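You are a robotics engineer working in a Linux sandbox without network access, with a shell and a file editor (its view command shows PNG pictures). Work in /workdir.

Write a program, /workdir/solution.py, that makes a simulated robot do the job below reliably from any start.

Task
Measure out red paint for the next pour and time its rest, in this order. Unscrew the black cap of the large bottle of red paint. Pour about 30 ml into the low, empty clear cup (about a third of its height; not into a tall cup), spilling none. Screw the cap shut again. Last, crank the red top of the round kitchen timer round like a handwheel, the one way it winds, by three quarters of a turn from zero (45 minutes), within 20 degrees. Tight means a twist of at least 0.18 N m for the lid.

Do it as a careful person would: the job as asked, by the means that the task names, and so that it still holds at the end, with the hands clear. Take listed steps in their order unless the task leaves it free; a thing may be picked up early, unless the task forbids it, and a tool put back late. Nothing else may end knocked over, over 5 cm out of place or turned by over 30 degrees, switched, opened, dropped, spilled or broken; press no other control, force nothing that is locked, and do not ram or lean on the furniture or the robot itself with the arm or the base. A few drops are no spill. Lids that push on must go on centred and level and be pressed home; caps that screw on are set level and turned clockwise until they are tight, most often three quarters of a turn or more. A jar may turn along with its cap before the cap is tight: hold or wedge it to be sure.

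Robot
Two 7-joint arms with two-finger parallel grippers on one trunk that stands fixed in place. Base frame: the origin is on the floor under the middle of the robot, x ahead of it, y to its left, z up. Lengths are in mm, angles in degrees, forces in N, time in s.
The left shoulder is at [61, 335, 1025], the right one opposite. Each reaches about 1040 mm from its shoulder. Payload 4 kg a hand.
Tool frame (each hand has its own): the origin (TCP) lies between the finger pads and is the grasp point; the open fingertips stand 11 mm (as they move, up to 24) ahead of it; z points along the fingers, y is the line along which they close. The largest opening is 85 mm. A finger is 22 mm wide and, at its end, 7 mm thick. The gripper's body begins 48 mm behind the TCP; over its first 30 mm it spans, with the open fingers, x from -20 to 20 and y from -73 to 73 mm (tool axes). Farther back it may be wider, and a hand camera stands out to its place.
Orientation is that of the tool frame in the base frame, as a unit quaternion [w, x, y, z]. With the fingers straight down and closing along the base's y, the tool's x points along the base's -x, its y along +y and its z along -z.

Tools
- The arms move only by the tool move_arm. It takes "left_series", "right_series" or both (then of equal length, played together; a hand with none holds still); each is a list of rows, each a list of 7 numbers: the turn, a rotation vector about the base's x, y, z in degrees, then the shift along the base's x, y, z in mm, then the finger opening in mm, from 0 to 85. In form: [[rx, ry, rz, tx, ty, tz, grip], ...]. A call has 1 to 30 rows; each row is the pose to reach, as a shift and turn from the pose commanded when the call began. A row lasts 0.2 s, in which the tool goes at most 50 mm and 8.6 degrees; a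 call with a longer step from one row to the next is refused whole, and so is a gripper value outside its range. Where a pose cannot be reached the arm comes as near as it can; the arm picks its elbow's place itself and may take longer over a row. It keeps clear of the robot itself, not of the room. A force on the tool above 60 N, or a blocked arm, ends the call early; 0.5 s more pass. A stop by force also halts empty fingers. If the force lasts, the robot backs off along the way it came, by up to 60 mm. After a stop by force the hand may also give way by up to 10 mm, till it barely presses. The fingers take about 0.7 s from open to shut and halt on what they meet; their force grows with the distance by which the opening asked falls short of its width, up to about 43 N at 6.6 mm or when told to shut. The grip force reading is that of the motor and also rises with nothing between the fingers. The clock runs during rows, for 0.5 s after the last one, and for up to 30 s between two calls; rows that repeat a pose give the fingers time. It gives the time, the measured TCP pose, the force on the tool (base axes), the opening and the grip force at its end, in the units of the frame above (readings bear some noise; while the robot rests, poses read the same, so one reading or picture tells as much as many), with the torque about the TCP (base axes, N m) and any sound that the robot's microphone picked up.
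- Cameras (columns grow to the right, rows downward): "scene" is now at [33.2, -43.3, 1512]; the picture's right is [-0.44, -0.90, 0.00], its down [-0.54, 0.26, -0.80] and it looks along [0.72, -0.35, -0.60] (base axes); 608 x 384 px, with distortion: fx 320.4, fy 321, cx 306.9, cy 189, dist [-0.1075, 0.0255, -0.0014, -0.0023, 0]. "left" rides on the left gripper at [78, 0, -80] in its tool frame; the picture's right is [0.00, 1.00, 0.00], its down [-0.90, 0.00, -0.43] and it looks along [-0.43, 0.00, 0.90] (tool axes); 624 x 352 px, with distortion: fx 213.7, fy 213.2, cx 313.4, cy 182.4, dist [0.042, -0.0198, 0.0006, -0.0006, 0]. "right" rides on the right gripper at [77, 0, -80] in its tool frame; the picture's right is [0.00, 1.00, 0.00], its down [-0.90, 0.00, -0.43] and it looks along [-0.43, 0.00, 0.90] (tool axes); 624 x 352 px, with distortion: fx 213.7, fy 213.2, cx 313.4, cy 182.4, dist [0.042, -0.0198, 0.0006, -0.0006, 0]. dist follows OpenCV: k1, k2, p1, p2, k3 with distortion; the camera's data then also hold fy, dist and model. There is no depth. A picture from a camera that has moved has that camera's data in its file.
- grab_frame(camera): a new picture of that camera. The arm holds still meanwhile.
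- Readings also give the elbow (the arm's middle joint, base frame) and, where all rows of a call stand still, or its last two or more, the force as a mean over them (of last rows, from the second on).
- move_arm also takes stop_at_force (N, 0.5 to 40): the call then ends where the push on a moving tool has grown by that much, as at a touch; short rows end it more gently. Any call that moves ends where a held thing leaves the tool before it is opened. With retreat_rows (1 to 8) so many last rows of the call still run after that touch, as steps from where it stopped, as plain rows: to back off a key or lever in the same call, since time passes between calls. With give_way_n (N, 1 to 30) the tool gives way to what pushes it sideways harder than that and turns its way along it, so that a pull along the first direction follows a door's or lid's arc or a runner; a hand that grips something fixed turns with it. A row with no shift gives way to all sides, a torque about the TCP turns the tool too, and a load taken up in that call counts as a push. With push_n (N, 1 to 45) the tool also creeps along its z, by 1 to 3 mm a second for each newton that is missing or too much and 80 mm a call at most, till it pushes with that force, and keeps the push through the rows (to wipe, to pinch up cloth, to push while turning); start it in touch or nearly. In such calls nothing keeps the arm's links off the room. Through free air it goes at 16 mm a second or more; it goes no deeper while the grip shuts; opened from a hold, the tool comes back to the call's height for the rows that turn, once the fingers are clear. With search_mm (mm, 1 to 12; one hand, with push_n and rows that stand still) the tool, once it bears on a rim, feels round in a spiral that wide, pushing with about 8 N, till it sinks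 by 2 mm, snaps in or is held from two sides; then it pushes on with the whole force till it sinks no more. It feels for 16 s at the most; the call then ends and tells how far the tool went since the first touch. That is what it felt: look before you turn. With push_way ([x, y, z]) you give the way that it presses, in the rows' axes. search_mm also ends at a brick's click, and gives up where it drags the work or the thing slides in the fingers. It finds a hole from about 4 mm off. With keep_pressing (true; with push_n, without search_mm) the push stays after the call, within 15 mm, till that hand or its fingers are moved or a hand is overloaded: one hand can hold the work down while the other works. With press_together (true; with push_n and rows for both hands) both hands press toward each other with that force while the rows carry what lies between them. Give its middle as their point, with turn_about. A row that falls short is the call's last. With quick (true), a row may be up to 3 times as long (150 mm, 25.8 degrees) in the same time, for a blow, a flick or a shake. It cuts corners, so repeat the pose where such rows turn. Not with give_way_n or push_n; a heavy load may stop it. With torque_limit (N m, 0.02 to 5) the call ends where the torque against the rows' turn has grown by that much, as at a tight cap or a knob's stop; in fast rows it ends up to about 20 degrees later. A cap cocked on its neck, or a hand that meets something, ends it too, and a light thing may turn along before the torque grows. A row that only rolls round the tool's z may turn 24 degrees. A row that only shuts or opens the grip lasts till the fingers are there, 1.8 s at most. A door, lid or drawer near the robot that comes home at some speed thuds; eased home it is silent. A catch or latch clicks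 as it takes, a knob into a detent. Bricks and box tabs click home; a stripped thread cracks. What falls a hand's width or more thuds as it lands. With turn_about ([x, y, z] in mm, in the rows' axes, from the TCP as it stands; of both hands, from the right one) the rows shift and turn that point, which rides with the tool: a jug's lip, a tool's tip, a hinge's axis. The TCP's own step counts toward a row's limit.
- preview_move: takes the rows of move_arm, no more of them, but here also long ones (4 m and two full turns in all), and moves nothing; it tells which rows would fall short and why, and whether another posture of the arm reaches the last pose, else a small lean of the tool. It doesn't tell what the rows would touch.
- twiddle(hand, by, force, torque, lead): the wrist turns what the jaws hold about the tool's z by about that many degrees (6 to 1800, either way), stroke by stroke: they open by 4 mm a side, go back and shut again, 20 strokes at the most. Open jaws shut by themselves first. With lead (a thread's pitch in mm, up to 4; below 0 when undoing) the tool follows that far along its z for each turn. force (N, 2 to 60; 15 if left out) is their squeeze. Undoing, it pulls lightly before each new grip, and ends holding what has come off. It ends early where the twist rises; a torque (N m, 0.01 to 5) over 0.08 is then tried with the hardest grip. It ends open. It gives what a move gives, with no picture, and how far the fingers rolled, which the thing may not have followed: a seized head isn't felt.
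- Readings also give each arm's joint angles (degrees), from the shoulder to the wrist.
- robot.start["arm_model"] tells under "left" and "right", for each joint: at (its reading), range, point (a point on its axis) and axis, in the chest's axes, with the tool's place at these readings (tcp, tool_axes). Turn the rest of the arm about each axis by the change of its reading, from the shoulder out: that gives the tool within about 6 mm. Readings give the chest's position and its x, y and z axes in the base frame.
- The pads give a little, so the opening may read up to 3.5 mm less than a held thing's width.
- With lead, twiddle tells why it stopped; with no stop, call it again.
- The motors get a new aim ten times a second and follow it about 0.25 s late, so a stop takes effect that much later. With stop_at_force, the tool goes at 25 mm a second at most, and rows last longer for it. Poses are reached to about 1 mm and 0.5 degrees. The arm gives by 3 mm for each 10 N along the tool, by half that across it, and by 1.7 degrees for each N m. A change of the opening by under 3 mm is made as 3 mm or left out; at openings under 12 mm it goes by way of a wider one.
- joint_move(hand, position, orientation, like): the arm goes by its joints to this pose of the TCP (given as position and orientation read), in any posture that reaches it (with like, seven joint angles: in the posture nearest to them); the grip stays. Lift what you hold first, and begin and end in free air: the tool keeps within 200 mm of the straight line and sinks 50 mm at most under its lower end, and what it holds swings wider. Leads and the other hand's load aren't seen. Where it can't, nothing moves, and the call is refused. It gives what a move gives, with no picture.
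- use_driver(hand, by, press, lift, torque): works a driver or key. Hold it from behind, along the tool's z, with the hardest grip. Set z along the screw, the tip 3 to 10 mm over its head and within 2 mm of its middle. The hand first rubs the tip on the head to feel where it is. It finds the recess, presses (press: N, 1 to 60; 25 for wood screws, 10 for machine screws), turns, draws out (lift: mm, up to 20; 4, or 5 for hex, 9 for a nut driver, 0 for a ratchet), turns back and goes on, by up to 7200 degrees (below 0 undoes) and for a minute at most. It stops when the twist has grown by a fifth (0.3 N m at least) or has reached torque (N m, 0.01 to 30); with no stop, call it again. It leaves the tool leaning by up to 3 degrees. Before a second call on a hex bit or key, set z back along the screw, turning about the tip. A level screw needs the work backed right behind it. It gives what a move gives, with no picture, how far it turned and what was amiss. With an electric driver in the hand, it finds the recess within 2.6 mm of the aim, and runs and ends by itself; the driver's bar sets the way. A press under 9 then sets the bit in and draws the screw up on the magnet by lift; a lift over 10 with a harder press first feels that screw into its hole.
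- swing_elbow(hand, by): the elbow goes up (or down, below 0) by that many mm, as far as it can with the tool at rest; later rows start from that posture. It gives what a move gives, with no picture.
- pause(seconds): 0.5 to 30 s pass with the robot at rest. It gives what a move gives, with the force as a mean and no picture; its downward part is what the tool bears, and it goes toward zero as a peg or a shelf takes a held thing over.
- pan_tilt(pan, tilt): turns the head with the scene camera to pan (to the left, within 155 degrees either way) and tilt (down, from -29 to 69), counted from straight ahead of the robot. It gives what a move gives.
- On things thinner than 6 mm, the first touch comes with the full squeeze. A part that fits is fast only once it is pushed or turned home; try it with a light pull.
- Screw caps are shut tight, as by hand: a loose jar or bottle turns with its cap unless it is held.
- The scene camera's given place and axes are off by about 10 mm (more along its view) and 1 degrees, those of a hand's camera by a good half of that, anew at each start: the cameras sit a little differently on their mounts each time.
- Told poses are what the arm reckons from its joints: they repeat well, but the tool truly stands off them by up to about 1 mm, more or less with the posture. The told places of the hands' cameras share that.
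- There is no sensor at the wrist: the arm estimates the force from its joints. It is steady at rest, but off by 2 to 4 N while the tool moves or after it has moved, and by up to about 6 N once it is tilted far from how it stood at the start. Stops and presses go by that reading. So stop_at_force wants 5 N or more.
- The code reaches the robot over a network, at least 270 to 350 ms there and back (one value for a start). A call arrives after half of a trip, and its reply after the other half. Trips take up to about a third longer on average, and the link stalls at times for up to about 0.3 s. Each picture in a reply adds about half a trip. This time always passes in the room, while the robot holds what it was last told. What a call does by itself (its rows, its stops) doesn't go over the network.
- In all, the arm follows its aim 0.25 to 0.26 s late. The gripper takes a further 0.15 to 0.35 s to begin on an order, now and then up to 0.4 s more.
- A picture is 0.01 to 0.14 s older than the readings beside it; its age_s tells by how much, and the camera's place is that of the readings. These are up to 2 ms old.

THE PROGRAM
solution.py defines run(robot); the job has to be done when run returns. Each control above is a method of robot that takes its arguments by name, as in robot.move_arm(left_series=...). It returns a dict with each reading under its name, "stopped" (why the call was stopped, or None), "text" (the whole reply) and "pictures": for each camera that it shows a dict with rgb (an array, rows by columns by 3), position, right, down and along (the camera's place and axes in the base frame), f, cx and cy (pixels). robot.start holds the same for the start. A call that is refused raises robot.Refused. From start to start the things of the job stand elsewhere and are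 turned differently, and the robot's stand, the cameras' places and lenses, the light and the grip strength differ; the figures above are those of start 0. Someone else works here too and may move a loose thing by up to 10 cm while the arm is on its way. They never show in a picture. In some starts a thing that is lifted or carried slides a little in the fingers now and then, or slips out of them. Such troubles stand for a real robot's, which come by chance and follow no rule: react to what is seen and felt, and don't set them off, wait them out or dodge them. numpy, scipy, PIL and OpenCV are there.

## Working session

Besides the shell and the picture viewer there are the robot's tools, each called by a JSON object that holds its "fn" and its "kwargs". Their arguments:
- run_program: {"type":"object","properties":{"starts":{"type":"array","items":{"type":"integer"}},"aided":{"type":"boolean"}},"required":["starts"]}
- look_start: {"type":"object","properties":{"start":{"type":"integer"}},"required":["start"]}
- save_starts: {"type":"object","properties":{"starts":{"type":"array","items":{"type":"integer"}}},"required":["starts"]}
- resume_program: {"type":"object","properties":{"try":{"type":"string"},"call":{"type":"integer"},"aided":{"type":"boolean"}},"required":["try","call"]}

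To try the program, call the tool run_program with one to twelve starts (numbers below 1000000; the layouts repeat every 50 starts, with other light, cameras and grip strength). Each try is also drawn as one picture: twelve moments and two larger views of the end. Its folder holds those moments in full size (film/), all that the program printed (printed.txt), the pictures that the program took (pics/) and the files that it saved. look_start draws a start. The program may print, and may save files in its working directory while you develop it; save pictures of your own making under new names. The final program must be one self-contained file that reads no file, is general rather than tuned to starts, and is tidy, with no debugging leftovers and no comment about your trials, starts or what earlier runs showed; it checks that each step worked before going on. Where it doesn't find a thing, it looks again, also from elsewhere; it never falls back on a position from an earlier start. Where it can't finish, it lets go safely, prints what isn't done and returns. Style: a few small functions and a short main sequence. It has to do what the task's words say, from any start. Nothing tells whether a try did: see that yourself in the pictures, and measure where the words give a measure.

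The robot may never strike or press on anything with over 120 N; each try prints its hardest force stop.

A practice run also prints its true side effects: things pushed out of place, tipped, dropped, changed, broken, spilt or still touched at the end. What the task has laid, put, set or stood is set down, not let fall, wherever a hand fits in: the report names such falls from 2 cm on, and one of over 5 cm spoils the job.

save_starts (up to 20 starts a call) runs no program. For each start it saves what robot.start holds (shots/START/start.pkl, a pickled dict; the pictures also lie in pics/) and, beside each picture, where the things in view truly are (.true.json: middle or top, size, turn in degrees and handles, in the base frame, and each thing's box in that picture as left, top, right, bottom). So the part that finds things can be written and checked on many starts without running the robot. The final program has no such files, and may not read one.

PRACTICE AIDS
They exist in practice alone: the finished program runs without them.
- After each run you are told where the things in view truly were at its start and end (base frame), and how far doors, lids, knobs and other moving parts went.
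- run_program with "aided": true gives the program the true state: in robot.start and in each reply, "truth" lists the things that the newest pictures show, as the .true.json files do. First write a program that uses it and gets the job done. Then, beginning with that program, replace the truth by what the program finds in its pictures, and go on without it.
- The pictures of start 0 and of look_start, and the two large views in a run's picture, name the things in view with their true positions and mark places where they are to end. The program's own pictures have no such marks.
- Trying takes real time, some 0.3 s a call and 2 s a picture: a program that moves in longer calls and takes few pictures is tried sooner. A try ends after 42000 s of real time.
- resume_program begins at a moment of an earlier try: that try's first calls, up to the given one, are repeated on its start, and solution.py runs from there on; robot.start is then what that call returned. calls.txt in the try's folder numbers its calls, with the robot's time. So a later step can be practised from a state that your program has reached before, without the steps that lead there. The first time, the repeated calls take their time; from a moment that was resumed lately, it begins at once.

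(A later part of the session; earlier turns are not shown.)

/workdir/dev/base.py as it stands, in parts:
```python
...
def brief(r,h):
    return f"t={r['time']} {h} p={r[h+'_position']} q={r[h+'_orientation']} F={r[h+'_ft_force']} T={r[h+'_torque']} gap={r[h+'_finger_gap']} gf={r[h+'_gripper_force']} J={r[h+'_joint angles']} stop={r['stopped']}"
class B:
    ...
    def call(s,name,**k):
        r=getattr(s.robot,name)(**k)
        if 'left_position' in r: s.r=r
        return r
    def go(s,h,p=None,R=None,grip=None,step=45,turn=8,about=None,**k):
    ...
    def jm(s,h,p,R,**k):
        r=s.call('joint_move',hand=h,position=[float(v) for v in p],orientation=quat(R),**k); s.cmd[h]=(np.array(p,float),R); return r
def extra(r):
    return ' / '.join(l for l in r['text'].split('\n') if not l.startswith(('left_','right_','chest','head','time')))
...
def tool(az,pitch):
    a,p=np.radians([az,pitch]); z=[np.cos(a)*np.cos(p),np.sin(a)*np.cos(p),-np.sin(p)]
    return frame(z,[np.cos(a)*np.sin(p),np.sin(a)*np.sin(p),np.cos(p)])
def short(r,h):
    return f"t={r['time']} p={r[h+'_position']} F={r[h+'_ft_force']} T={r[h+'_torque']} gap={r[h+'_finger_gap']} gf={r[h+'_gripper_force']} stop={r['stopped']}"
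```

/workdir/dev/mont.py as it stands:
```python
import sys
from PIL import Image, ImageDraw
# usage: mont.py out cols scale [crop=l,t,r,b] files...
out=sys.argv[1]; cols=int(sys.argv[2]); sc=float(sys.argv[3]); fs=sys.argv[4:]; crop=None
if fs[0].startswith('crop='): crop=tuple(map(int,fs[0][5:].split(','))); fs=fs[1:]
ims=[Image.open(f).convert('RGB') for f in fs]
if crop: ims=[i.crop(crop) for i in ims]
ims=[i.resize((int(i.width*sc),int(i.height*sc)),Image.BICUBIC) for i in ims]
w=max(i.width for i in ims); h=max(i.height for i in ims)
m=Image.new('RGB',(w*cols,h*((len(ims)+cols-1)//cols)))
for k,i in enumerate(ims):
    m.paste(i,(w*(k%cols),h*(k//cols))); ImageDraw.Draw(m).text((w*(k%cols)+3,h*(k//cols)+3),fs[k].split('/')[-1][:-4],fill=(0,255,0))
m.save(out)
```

```bash
cd /workdir; cat $(ls -d runs/* | tail -1)/printed.txt
```

```text
t=8.2 left p=[761.7, 123.1, 938.1] q=[0.144, 0.725, -0.16, 0.654] F=[-4.0, 0.9, 0.4] T=[0.11, 0.03, 0.39] gap=85.2 gf=0.1 J=[-11.6, 60.6, -32.8, 108.7, 15.6, -61.3, 23.4] stop=None
    {'name': 'large paint bottle', 'centre': [870.0, 73.0, 854.0], 'yaw': -131.0, 'tilt': 0, 'foot_top_z': [780.0, 928.0]}
    {'name': 'clean paint cup', 'centre': [684.0, -329.0, 802.0], 'yaw': -29.0, 'tilt': 0, 'foot_top_z': [780.0, 824.0]}
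    {'name': 'lid', 'centre': [870.0, 73.0, 921.0], 'yaw': -131.0, 'tilt': 0, 'foot_top_z': [910.0, 931.0]}
t=15.3 p=[870.0, 73.6, 847.0] F=[-3.0, 1.0, 1.5] T=[0.16, -0.01, 0.54] gap=48.9 gf=42.3 stop=None left joints allow a turn about the tool's z of: [290.0, -310.0]
    {'name': 'large paint bottle', 'centre': [870.0, 73.0, 854.0], 'yaw': -130.0, 'tilt': 0, 'foot_top_z': [780.0, 928.0]}
    {'name': 'clean paint cup', 'centre': [684.0, -329.0, 802.0], 'yaw': -29.0, 'tilt': 0, 'foot_top_z': [780.0, 824.0]}
    {'name': 'lid', 'centre': [870.0, 73.0, 921.0], 'yaw': -130.0, 'tilt': 0, 'foot_top_z': [910.0, 932.0]}
t=17.7 p=[869.9, 73.2, 847.0] F=[-2.6, 1.1, 2.3] T=[0.15, -0.04, 0.53] gap=48.9 gf=42.7 stop=None
t=21.4 p=[869.9, 73.1, 866.9] F=[-3.9, -0.5, -2.5] T=[0.13, -0.12, 0.46] gap=48.9 gf=41.9 stop=None 
t=24.4 left p=[690.7, -158.8, 866.7] q=[0.199, 0.708, -0.224, 0.639] F=[-4.7, 0.4, -1.4] T=[0.17, 0.02, 0.62] gap=48.9 gf=42.9 J=[18.5, 73.4, -34.5, 93.3, 1.2, -65.5, 33.0] stop=None left joints allow a turn about the tool's z of: [290.0, -290.0]
t=26.2 p=[691.3, -159.6, 847.0] F=[-4.5, -0.1, 3.5] T=[0.11, -0.01, 0.75] gap=48.9 gf=42.4 stop=None left joints allow a turn about the tool's z of: [280.0, -290.0]
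    {'name': 'large paint bottle', 'centre': [692.0, -160.0, 854.0], 'yaw': -140.0, 'tilt': 0, 'foot_top_z': [780.0, 928.0]}
    {'name': 'clean paint cup', 'centre': [684.0, -329.0, 802.0], 'yaw': -29.0, 'tilt': 0, 'foot_top_z': [780.0, 824.0]}
    {'name': 'lid', 'centre': [692.0, -160.0, 921.0], 'yaw': -140.0, 'tilt': 0, 'foot_top_z': [910.0, 932.0]}
t=27.8 p=[691.3, -159.6, 847.0] F=[-4.4, 0.0, 3.4] T=[0.1, 0.0, 0.73] gap=48.9 gf=42.1 stop=None left joints allow a turn about the tool's z of: [280.0, -290.0]
t=42.7 right p=[690.3, -160.1, 979.7] q=[-0.001, -0.463, 0.886, -0.002] F=[0.0, 0.2, 1.4] T=[-0.1, 0.06, -0.01] gap=85.2 gf=0.1 J=[20.1, 53.9, 18.9, 33.9, -15.0, 93.7, -134.5] stop=None 
    {'name': 'large paint bottle', 'centre': [692.0, -160.0, 854.0], 'yaw': -140.0, 'tilt': 0, 'foot_top_z': [780.0, 928.0]}
    {'name': 'clean paint cup', 'centre': [684.0, -329.0, 802.0], 'yaw': -29.0, 'tilt': 0, 'foot_top_z': [780.0, 824.0]}
    {'name': 'lid', 'centre': [692.0, -160.0, 921.0], 'yaw': -140.0, 'tilt': 0, 'foot_top_z': [910.0, 932.0]}
t=45.0 right p=[689.8, -160.0, 925.8] q=[-0.001, -0.463, 0.886, -0.002] F=[0.8, 0.0, 0.9] T=[0.12, 0.05, 0.04] gap=55.2 gf=0.1 J=[21.2, 54.4, 18.7, 43.0, -15.0, 84.4, -133.3] stop=None right joints allow a turn about the tool's z of: [50.0, -330.0]
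    {'name': 'large paint bottle', 'centre': [692.0, -160.0, 854.0], 'yaw': -140.0, 'tilt': 0, 'foot_top_z': [780.0, 928.0]}
    {'name': 'clean paint cup', 'centre': [684.0, -329.0, 802.0], 'yaw': -29.0, 'tilt': 0, 'foot_top_z': [780.0, 824.0]}
    {'name': 'lid', 'centre': [692.0, -160.0, 921.0], 'yaw': -140.0, 'tilt': 0, 'foot_top_z': [910.0, 932.0]}
    {'name': 'large paint bottle', 'centre': [692.0, -160.0, 854.0], 'yaw': -140.0, 'tilt': 0, 'foot_top_z': [780.0, 928.0]}
    {'name': 'clean paint cup', 'centre': [684.0, -329.0, 802.0], 'yaw': -29.0, 'tilt': 0, 'foot_top_z': [780.0, 824.0]}
    {'name': 'lid', 'centre': [692.0, -160.0, 921.0], 'yaw': -140.0, 'tilt': 0, 'foot_top_z': [910.0, 932.0]}
t=48.3 p=[690.0, -160.4, 926.3] F=[1.0, 0.3, 0.9] T=[-0.14, 0.05, 0.19] gap=36.0 gf=42.3 stop=None t=48.3 p=[691.1, -159.6, 847.1] F=[-5.5, -0.2, 3.1] T=[0.03, -0.18, 0.73] gap=48.9 gf=42.1 stop=None right joints allow a turn about the tool's z of: [50.0, -330.0]
    {'name': 'large paint bottle', 'centre': [691.0, -160.0, 854.0], 'yaw': -140.0, 'tilt': 0, 'foot_top_z': [780.0, 928.0]}
    {'name': 'clean paint cup', 'centre': [684.0, -329.0, 802.0], 'yaw': -29.0, 'tilt': 0, 'foot_top_z': [780.0, 824.0]}
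    {'name': 'lid', 'centre': [691.0, -160.0, 921.0], 'yaw': -140.0, 'tilt': 0, 'foot_top_z': [910.0, 932.0]}
    {'name': 'large paint bottle', 'centre': [691.0, -160.0, 854.0], 'yaw': -140.0, 'tilt': 0, 'foot_top_z': [780.0, 928.0]}
    {'name': 'clean paint cup', 'centre': [684.0, -329.0, 802.0], 'yaw': -29.0, 'tilt': 0, 'foot_top_z': [780.0, 824.0]}
    {'name': 'lid', 'centre': [691.0, -160.0, 921.0], 'yaw': -140.0, 'tilt': 0, 'foot_top_z': [910.0, 932.0]}
t=62.2 right p=[688.9, -159.6, 934.6] q=[-0.001, -0.045, 0.999, 0.002] F=[1.0, 0.8, -0.3] T=[-0.24, 0.19, -0.17] gap=36.0 gf=41.9 J=[4.6, 57.5, -35.7, 40.8, 29.3, 87.7, 158.1] stop=it has come off its thread and is still held t=62.2 p=[691.0, -159.7, 847.0] F=[-5.2, -0.6, 3.5] T=[0.17, -0.1, 0.81] gap=48.9 gf=42.1 stop=it has come off its thread and is still held fingers rolled: -310.0 / strokes: 2 / stopped: it has come off its thread and is still held
    {'name': 'large paint bottle', 'centre': [691.0, -160.0, 854.0], 'yaw': -140.0, 'tilt': 0, 'foot_top_z': [780.0, 928.0]}
    {'name': 'clean paint cup', 'centre': [684.0, -329.0, 802.0], 'yaw': -29.0, 'tilt': 0, 'foot_top_z': [780.0, 824.0]}
    {'name': 'lid', 'centre': [690.0, -160.0, 929.0], 'yaw': 169.0, 'tilt': 0, 'foot_top_z': [918.0, 939.0]}
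t=65.2 p=[688.9, -159.4, 974.8] F=[0.8, 1.0, 1.0] T=[-0.39, -0.02, -0.16] gap=36.0 gf=41.9 stop=None right joints allow a turn about the tool's z of: [350.0, -20.0]
    {'name': 'large paint bottle', 'centre': [691.0, -160.0, 854.0], 'yaw': -140.0, 'tilt': 0, 'foot_top_z': [780.0, 928.0]}
    {'name': 'clean paint cup', 'centre': [684.0, -329.0, 802.0], 'yaw': -29.0, 'tilt': 0, 'foot_top_z': [780.0, 824.0]}
    {'name': 'lid', 'centre': [691.0, -160.0, 969.0], 'yaw': 169.0, 'tilt': 0, 'foot_top_z': [958.0, 979.0]}
    {'name': 'large paint bottle', 'centre': [691.0, -160.0, 854.0], 'yaw': -140.0, 'tilt': 0, 'foot_top_z': [780.0, 928.0]}
    {'name': 'clean paint cup', 'centre': [684.0, -329.0, 802.0], 'yaw': -29.0, 'tilt': 0, 'foot_top_z': [780.0, 824.0]}
    {'name': 'lid', 'centre': [691.0, -160.0, 969.0], 'yaw': 169.0, 'tilt': 0, 'foot_top_z': [958.0, 979.0]}
    {'name': 'large paint bottle', 'centre': [691.0, -160.0, 854.0], 'yaw': -140.0, 'tilt': 0, 'foot_top_z': [780.0, 928.0]}
    {'name': 'clean paint cup', 'centre': [684.0, -329.0, 802.0], 'yaw': -29.0, 'tilt': 0, 'foot_top_z': [780.0, 824.0]}
    {'name': 'lid', 'centre': [691.0, -160.0, 969.0], 'yaw': 169.0, 'tilt': 0, 'foot_top_z': [958.0, 979.0]}
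```

```bash
cd /workdir; d=runs/007_start0; ls $d/pics/*.png | xargs -n1 basename | tr '\n' ' '; cat $d/calls.txt | tail -4; L=($d/pics/*left.png); R=($d/pics/*right.png); python3 dev/mont.py /tmp/a.png 3 1 ${L[2]} ${L[4]} ${L[-1]} ${R[1]} ${R[3]} ${R[-1]}
```

```text
000_left.png 000_right.png 000_scene.png 005_left.png 008_left.png 015_left.png 020_right.png 022_right.png 023_left.png 026_right.png 027_left.png 030_left.png 032_right.png 033_left.png 034_scene.png 24 65.2 s move_arm
25 65.5 s grab_frame
26 66.1 s grab_frame
27 66.6 s grab_frame
```

View /tmp/a.png

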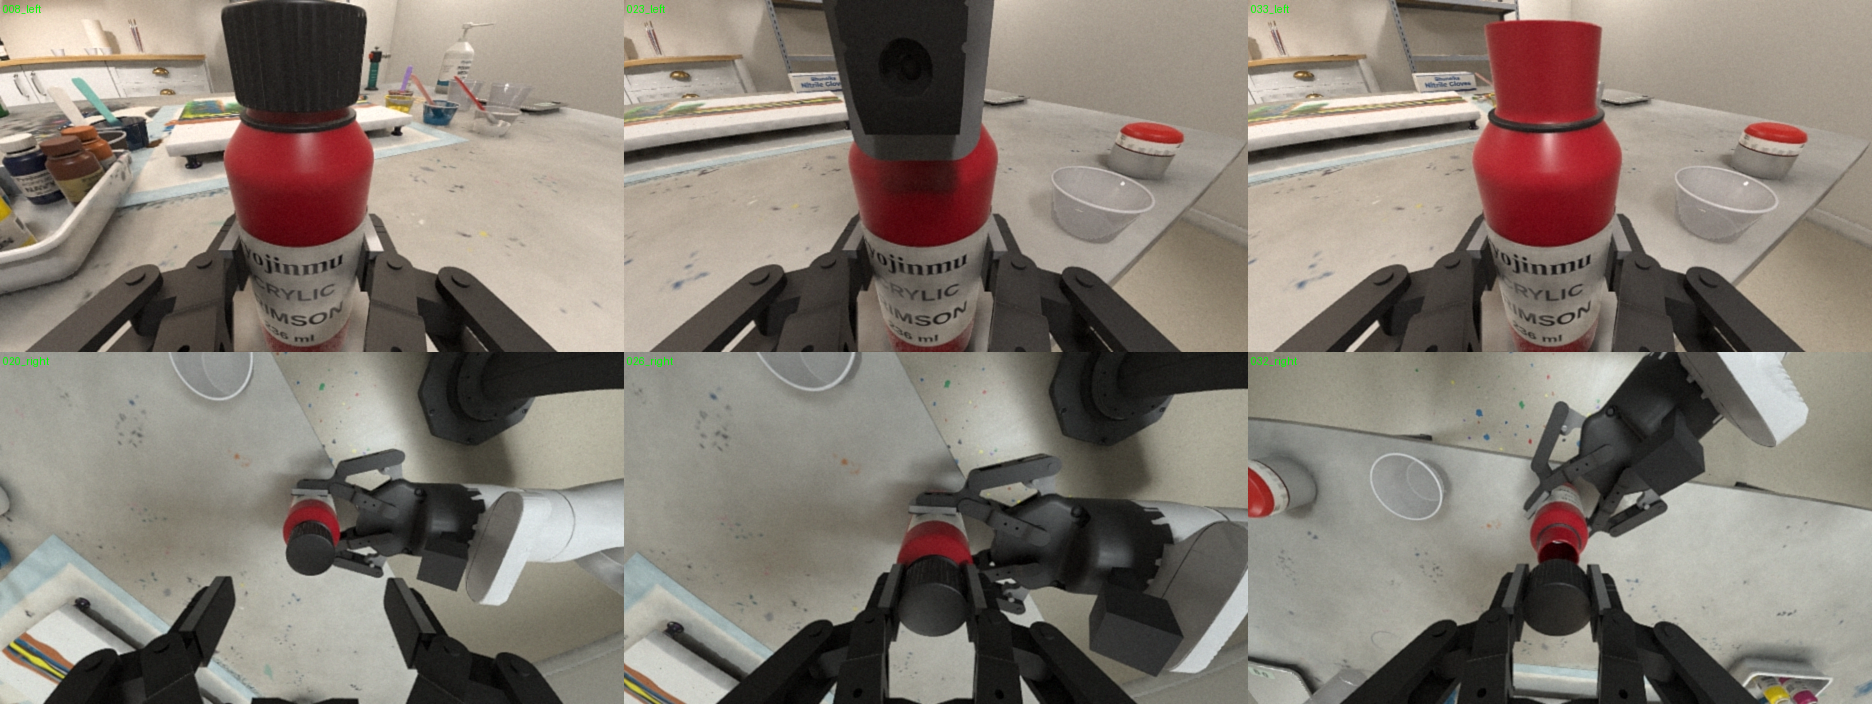

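```bash
cd /workdir; cat >> dev/base.py <<'E'
_log=open('log.txt','w')
def log(*a): print(*a,file=_log,flush=True)
def rot(axis,deg): return Rot.from_rotvec(np.array(axis,float)/np.linalg.norm(axis)*np.radians(deg)).as_matrix()
E
cat > dev/e4.py <<'E'
def run(robot):
    b=B(robot); b.grip={'left':0,'right':0}
    C=np.array([684,-329,780.])
    p,R=b.cmd['left']
    b.go('right',[690,-160,1030])
    V=tool(40,35)
    r=b.jm('right',C+[0,0,10]-V[:,2]*170-V[:,0]*0,V); log(brief(r,'right'))
    az=-40; S=tool(az,6); a=np.array([np.cos(np.radians(az)),np.sin(np.radians(az)),0]); side=np.cross(a,[0,0,1])
    lip=S.T@(np.array([0,0,81.])+side*16)
    def at(th):
        R=rot(a,th)@S
        z=np.interp(th,[0,40,55,65,75,85],[960,920,893,876,860,852])
        return np.array([*(C-side*8)[:2],z])-R@lip,R
    b.go('left',p+[0,0,40])
    for th in (0,20,30,36):
        r=b.go('left',*at(th),turn=4,step=25); log(th,brief(r,'left'))
    for th in range(40,84,2):
        r=b.go('left',*at(th),turn=4); log(th,short(r,'left'),extra(r))
        r=b.call('grab_frame',camera='right'); r=b.call('grab_frame',camera='left')
    log(r['truth'])
    for th in (70,60,50,40,20,0):
        r=b.go('left',*at(th),turn=8); log(th,short(r,'left'),extra(r))
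    r=b.call('grab_frame',camera='right'); r=b.call('grab_frame',camera='left')
E
cat dev/base.py dev/e4.py > solution.py
```

```text
(no output)
```

{"fn": "resume_program", "kwargs": {"try": "runs/007_start0", "call": 24, "aided": true}}

```text
start 0: the program ran to its end; ended at 141 s after 81 calls; force stops 0; side effects: stock crimson is still touched; stock crimson/cap is still touched; picture: runs/008_start0/film.png
truly, at the start (base frame, mm): large paint bottle middle [870.0, 73.0, 854.0], turned -131.0 degrees; clean paint cup middle [684.0, -329.0, 802.0], turned -29.0 degrees; dial middle [700.0, -502.0, 828.0], turned to 0.0 degrees (shut 0.0, open 355.0)
truly, at the end (base frame, mm): large paint bottle middle [699.0, -311.0, 880.0], turned -145.0 degrees; clean paint cup middle [678.0, -373.0, 802.0], turned -38.0 degrees; dial middle [700.0, -502.0, 828.0], turned to 0.0 degrees (shut 0.0, open 355.0); lid middle [580.0, -416.0, 883.0], turned 14.0 degrees; kitchen timer middle [700.0, -502.0, 797.0], turned 20.0 degrees; paint cup middle [1055.0, -413.0, 802.0], turned -93.0 degrees; silicone spatula middle [1074.0, -378.0, 834.0], turned 63.0 degrees
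truly, parts that move: dial turns from 0 (shut) to 355 (open) degrees: 0 at the start, 0 to 0 on the way, 0 at the end
```

```bash
cd /workdir; d=$(ls -d runs/* | tail -1); ls $d; cut -c1-200 $d/log.txt | head -12;  tail -7 $d/log.txt | head -1 | cut -c1-600
```

```text
calls.txt
film
film.png
log.txt
pics
printed.txt
solution.py
t=74.1 right p=[577.0, -418.4, 887.8] q=[-0.156, 0.834, 0.305, 0.432] F=[-0.3, 1.3, 1.6] T=[-0.19, 0.12, -0.03] gap=36.0 gf=41.7 J=[-3.6, 50.5, 52.6, 115.1, -95.9, 89.5, 147.7] stop=None
0 t=78.1 left p=[698.7, -310.6, 873.8] q=[0.231, 0.7, -0.254, 0.626] F=[-4.5, 0.3, -3.1] T=[-0.02, -0.27, 0.67] gap=48.9 gf=42.1 J=[31.7, 78.3, -34.6, 67.8, -3.9, -48.2, 36.0] stop=None
20 t=80.2 left p=[715.3, -290.7, 864.5] q=[0.107, 0.65, -0.359, 0.662] F=[-3.2, -0.3, -2.6] T=[0.06, -0.12, 0.68] gap=48.9 gf=41.9 J=[33.6, 77.2, -26.5, 67.9, -5.6, -49.3, 49.0] stop=None
30 t=81.8 left p=[723.2, -281.4, 864.0] q=[0.044, 0.616, -0.407, 0.673] F=[-4.1, -0.5, -2.1] T=[0.22, -0.2, 0.63] gap=48.9 gf=42.4 J=[35.0, 76.5, -21.9, 67.9, -6.3, -49.9, 54.8] stop=None
36 t=83.0 left p=[727.2, -277.4, 863.0] q=[0.004, 0.595, -0.436, 0.675] F=[-3.7, -0.5, -2.1] T=[0.05, -0.21, 0.7] gap=48.9 gf=42.4 J=[36.0, 76.1, -19.1, 67.9, -7.2, -49.9, 58.7] stop=None
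40 t=84.8 p=[729.9, -273.6, 862.9] F=[-3.8, 0.4, -1.2] T=[0.11, -0.12, 0.5] gap=48.9 gf=42.3 stop=None left joints allow a turn about the tool's z of: [290.0, -340.0]
42 t=86.9 p=[730.7, -272.4, 861.9] F=[-4.0, 0.3, -1.3] T=[0.06, 0.08, 0.63] gap=48.9 gf=42.1 stop=None left joints allow a turn about the tool's z of: [290.0, -340.0]
44 t=89.8 p=[731.2, -270.6, 860.6] F=[-3.0, -1.2, -1.8] T=[0.2, -0.05, 0.62] gap=48.9 gf=41.8 stop=None left joints allow a turn about the tool's z of: [290.0, -340.0]
46 t=91.9 p=[731.7, -269.9, 859.6] F=[-3.5, -0.1, -2.6] T=[0.04, -0.21, 0.75] gap=48.9 gf=42.6 stop=None left joints allow a turn about the tool's z of: [280.0, -340.0]
48 t=94.0 p=[732.8, -269.3, 858.4] F=[-3.9, -2.8, -3.4] T=[-0.07, -0.26, 0.87] gap=48.9 gf=42.1 stop=None left joints allow a turn about the tool's z of: [280.0, -350.0]
50 t=96.2 p=[734.0, -267.3, 857.8] F=[-4.3, -0.1, -3.1] T=[0.01, -0.25, 0.69] gap=48.9 gf=42.6 stop=None left joints allow a turn about the tool's z of: [280.0, -350.0]
52 t=98.3 p=[734.7, -266.7, 856.1] F=[-4.4, -0.3, -2.4] T=[-0.01, -0.1, 0.78] gap=48.9 gf=42.1 stop=None left joints allow a turn about the tool's z of: [280.0, -350.0]
[{'name': 'large paint bottle', 'centre': [737.0, -265.0, 855.0], 'size': [51.0, 51.0, 148.0], 'yaw': 169.0, 'tilt': 82, 'foot_top_z': [814.0, 897.0]}, {'name': 'clean paint cup', 'centre': [679.0, -369.0, 802.0], 'size': [71.0, 69.0, 44.0], 'yaw': -37.0, 'tilt': 0, 'foot_top_z': [780.0, 824.0]}, {'name': 'dial', 'centre': [700.0, -502.0, 828.0], 'moves': 'turns', 'axis': [0.0, 0.0, -1.0], 'pivot': [700.0, -502.0, 819.0], 'now': 0.0, 'shut_open': [0.0, 355.0]}, {'name': 'lid', 'centre': [580.0, -416.0, 883.0], 'size': [36.0, 36.0, 21.0], 'yaw': 14.0, 'tilt': 55, 'foot_top_z': [859.0, 907.0]}, 
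```

```bash
cd /workdir; d=runs/008_start0; L=($d/pics/*left.png); R=($d/pics/*right.png); echo ${#L[@]} ${#R[@]}; python3 dev/mont.py /tmp/a.png 4 0.75 ${R[-23]} ${R[-13]} ${R[-9]} ${R[-7]} ${R[-5]} ${R[-3]} ${R[-2]} ${R[-1]} ${L[-23]} ${L[-9]} ${L[-2]} ${L[-1]}; tail -8 $d/log.txt | grep -v name | cut -c1-150
```

```text
23 23
82 t=129.9 p=[741.3, -259.7, 854.3] F=[-3.4, -0.6, -2.2] T=[0.0, -0.06, 0.6] gap=48.9 gf=42.3 stop=None left joints allow a turn about the tool's z of
70 t=132.3 p=[740.4, -260.5, 850.2] F=[-2.8, -0.6, -1.1] T=[0.08, -0.03, 0.51] gap=48.9 gf=42.3 stop=None left joints allow a turn about the tool's z 
60 t=134.3 p=[738.2, -263.0, 852.2] F=[-3.6, -0.7, -2.3] T=[0.14, -0.04, 0.62] gap=48.9 gf=42.0 stop=None left joints allow a turn about the tool's z 
50 t=135.6 p=[734.3, -267.9, 856.8] F=[-3.5, -0.3, -1.7] T=[0.06, -0.14, 0.6] gap=48.9 gf=42.3 stop=None left joints allow a turn about the tool's z o
40 t=136.8 p=[728.8, -273.6, 863.0] F=[-3.6, -0.9, -1.0] T=[0.0, 0.06, 0.72] gap=48.9 gf=42.5 stop=None left joints allow a turn about the tool's z of
20 t=138.4 p=[715.8, -289.8, 863.2] F=[-3.1, 0.0, -3.1] T=[-0.02, -0.13, 0.59] gap=48.9 gf=42.2 stop=None left joints allow a turn about the tool's z 
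0 t=139.8 p=[698.7, -310.1, 873.4] F=[-4.4, -1.1, -1.0] T=[0.18, -0.07, 0.76] gap=48.9 gf=42.2 stop=None left joints allow a turn about the tool's z o
```

View /tmp/a.png

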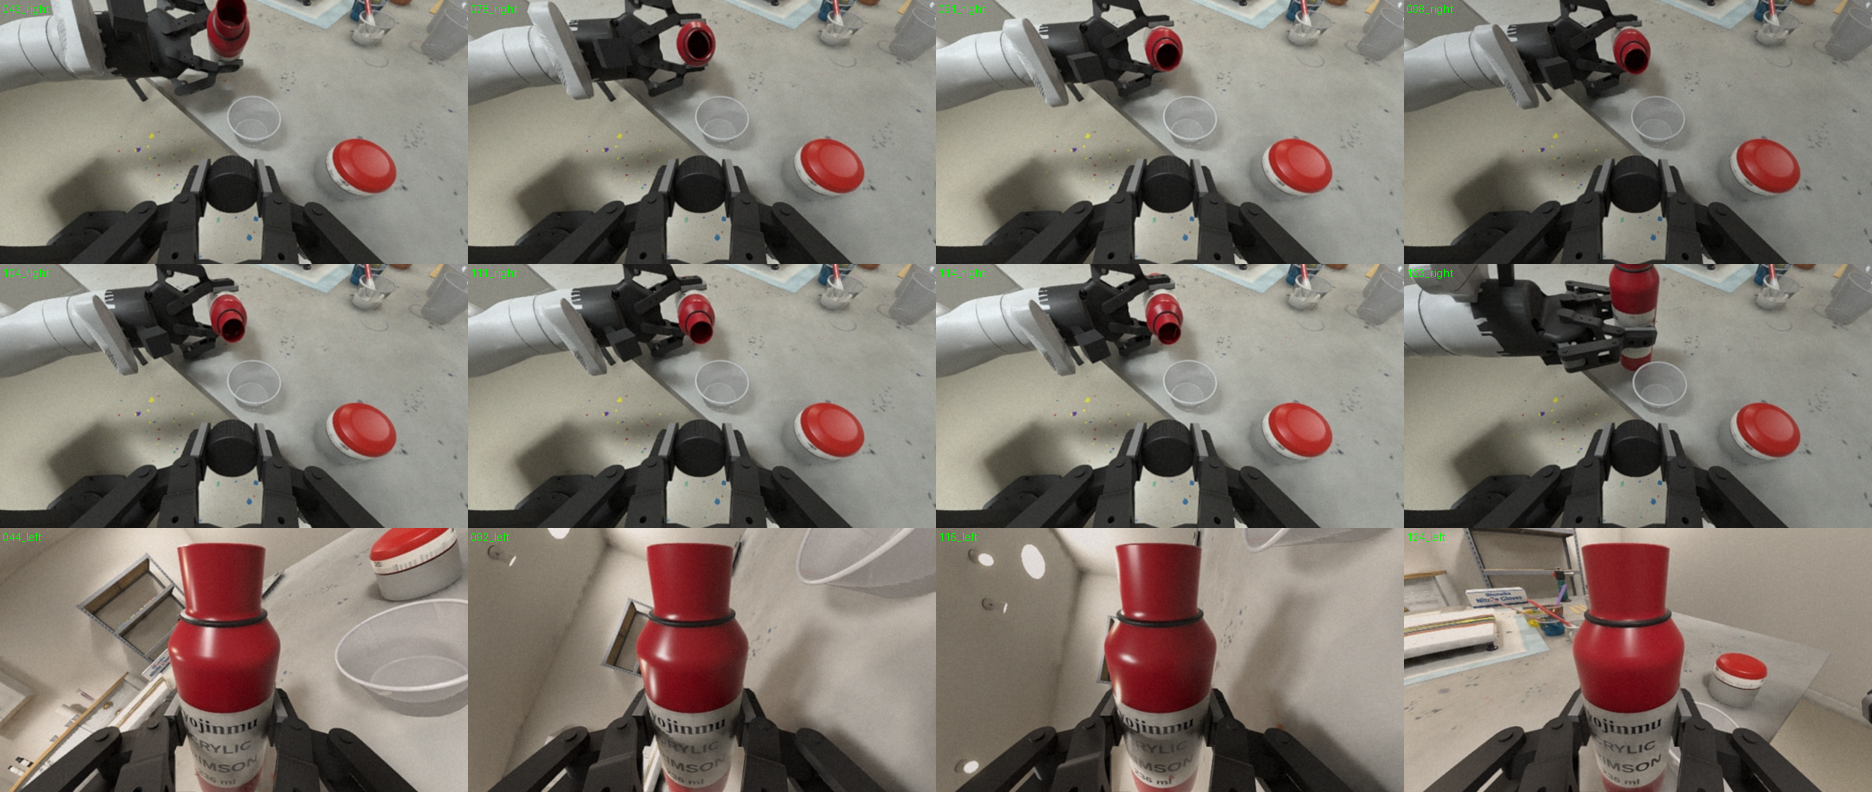

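```bash
cd /workdir; sed -i 's/\[960,920,893,876,860,852\]/[990,935,897,880,864,854]/; s/for th in range(40,84,2):/for th in [50,60,70,76,80]+list(range(82,104,1)):/; s/for th in (70,60,50,40,20,0)/for th in (90,80,70,60,50,40,20,0)/' dev/e4.py; sed -i "s/b.go('left',p+\[0,0,40\])/b.go('left',p+[0,0,60])/; s/r=b.call('grab_frame',camera='right'); r=b.call('grab_frame',camera='left')$/r=b.call('grab_frame',camera='right')/" dev/e4.py; cat dev/base.py dev/e4.py > solution.py
```

```text
(no output)
```

{"fn": "resume_program", "kwargs": {"try": "runs/007_start0", "call": 24, "aided": true}}

```text
start 0: the program ran to its end; ended at 144 s after 70 calls; force stops 0; side effects: stock crimson is still touched; stock crimson/cap is still touched; picture: runs/009_start0/film.png
truly, at the start (base frame, mm): large paint bottle middle [870.0, 73.0, 854.0], turned -131.0 degrees; clean paint cup middle [684.0, -329.0, 802.0], turned -29.0 degrees; dial middle [700.0, -502.0, 828.0], turned to 0.0 degrees (shut 0.0, open 355.0)
truly, at the end (base frame, mm): large paint bottle middle [698.0, -311.0, 910.0], turned -145.0 degrees; clean paint cup middle [681.0, -332.0, 802.0], turned -29.0 degrees; dial middle [700.0, -502.0, 828.0], turned to 0.0 degrees (shut 0.0, open 355.0); lid middle [580.0, -417.0, 883.0], turned 14.0 degrees; kitchen timer middle [700.0, -502.0, 797.0], turned 20.0 degrees; paint cup middle [1055.0, -413.0, 802.0], turned -93.0 degrees; silicone spatula middle [1074.0, -378.0, 834.0], turned 63.0 degrees
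truly, parts that move: dial turns from 0 (shut) to 355 (open) degrees: 0 at the start, 0 to 0 on the way, 0 at the end
```

```bash
cd /workdir; d=$(ls -d runs/* | tail -1); R=($d/pics/*right.png); python3 dev/mont.py /tmp/a.png 8 1.3 crop=230,20,410,200 ${R[@]: -24}; grep -v name $d/log.txt | cut -c1-14 | tr '\n' ';'; grep -o "clean paint cup[^}]*" $d/log.txt
```

```text
t=74.1 right p;0 t=78.3 left ;20 t=81.2 left;30 t=82.8 left;36 t=84.0 left;50 t=85.7 p=[7;60 t=87.8 p=[7;70 t=90.0 p=[7;76 t=92.5 p=[7;80 t=94.1 p=[7;82 t=95.6 p=[7;83 t=97.2 p=[7;84 t=98.9 p=[7;85 t=100.5 p=[;86 t=102.0 p=[;87 t=103.6 p=[;88 t=105.2 p=[;89 t=106.8 p=[;90 t=108.4 p=[;91 t=110.0 p=[;92 t=111.7 p=[;93 t=113.4 p=[;94 t=115.0 p=[;95 t=116.7 p=[;96 t=118.2 p=[;97 t=119.8 p=[;98 t=121.4 p=[;99 t=123.0 p=[;100 t=124.6 p=;101 t=126.3 p=;102 t=128.0 p=;103 t=129.7 p=;90 t=131.5 p=[;80 t=132.7 p=[;70 t=134.0 p=[;60 t=135.9 p=[;50 t=137.9 p=[;40 t=140.0 p=[;20 t=141.4 p=[;0 t=142.9 p=[6;clean paint cup', 'centre': [684.0, -329.0, 802.0], 'size': [71.0, 69.0, 44.0], 'yaw': -29.0, 'tilt': 0, 'foot_top_z': [780.0, 824.0]
```

View /tmp/a.png

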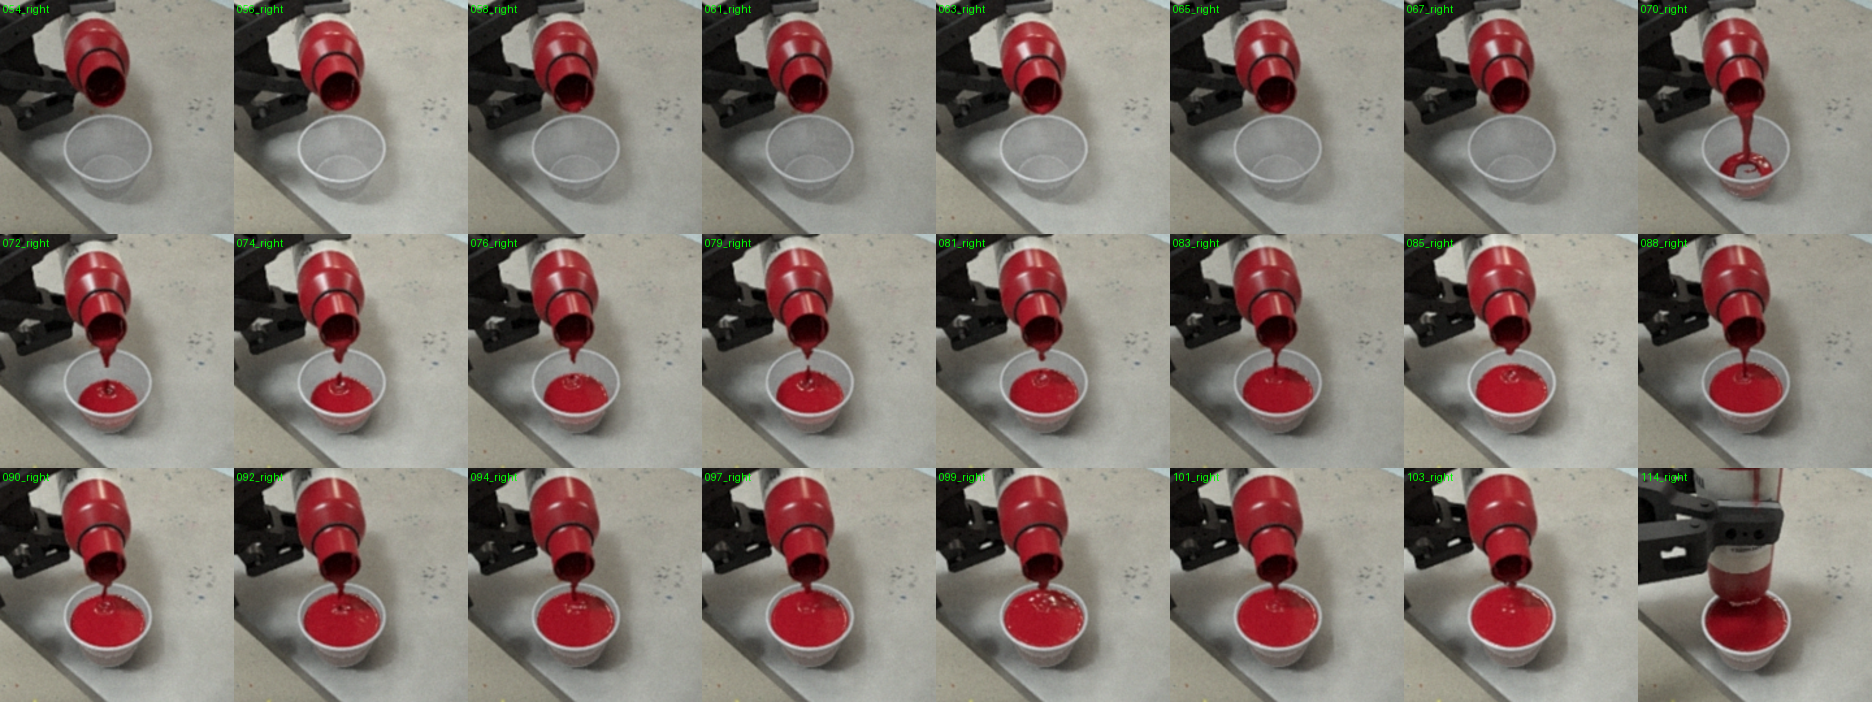

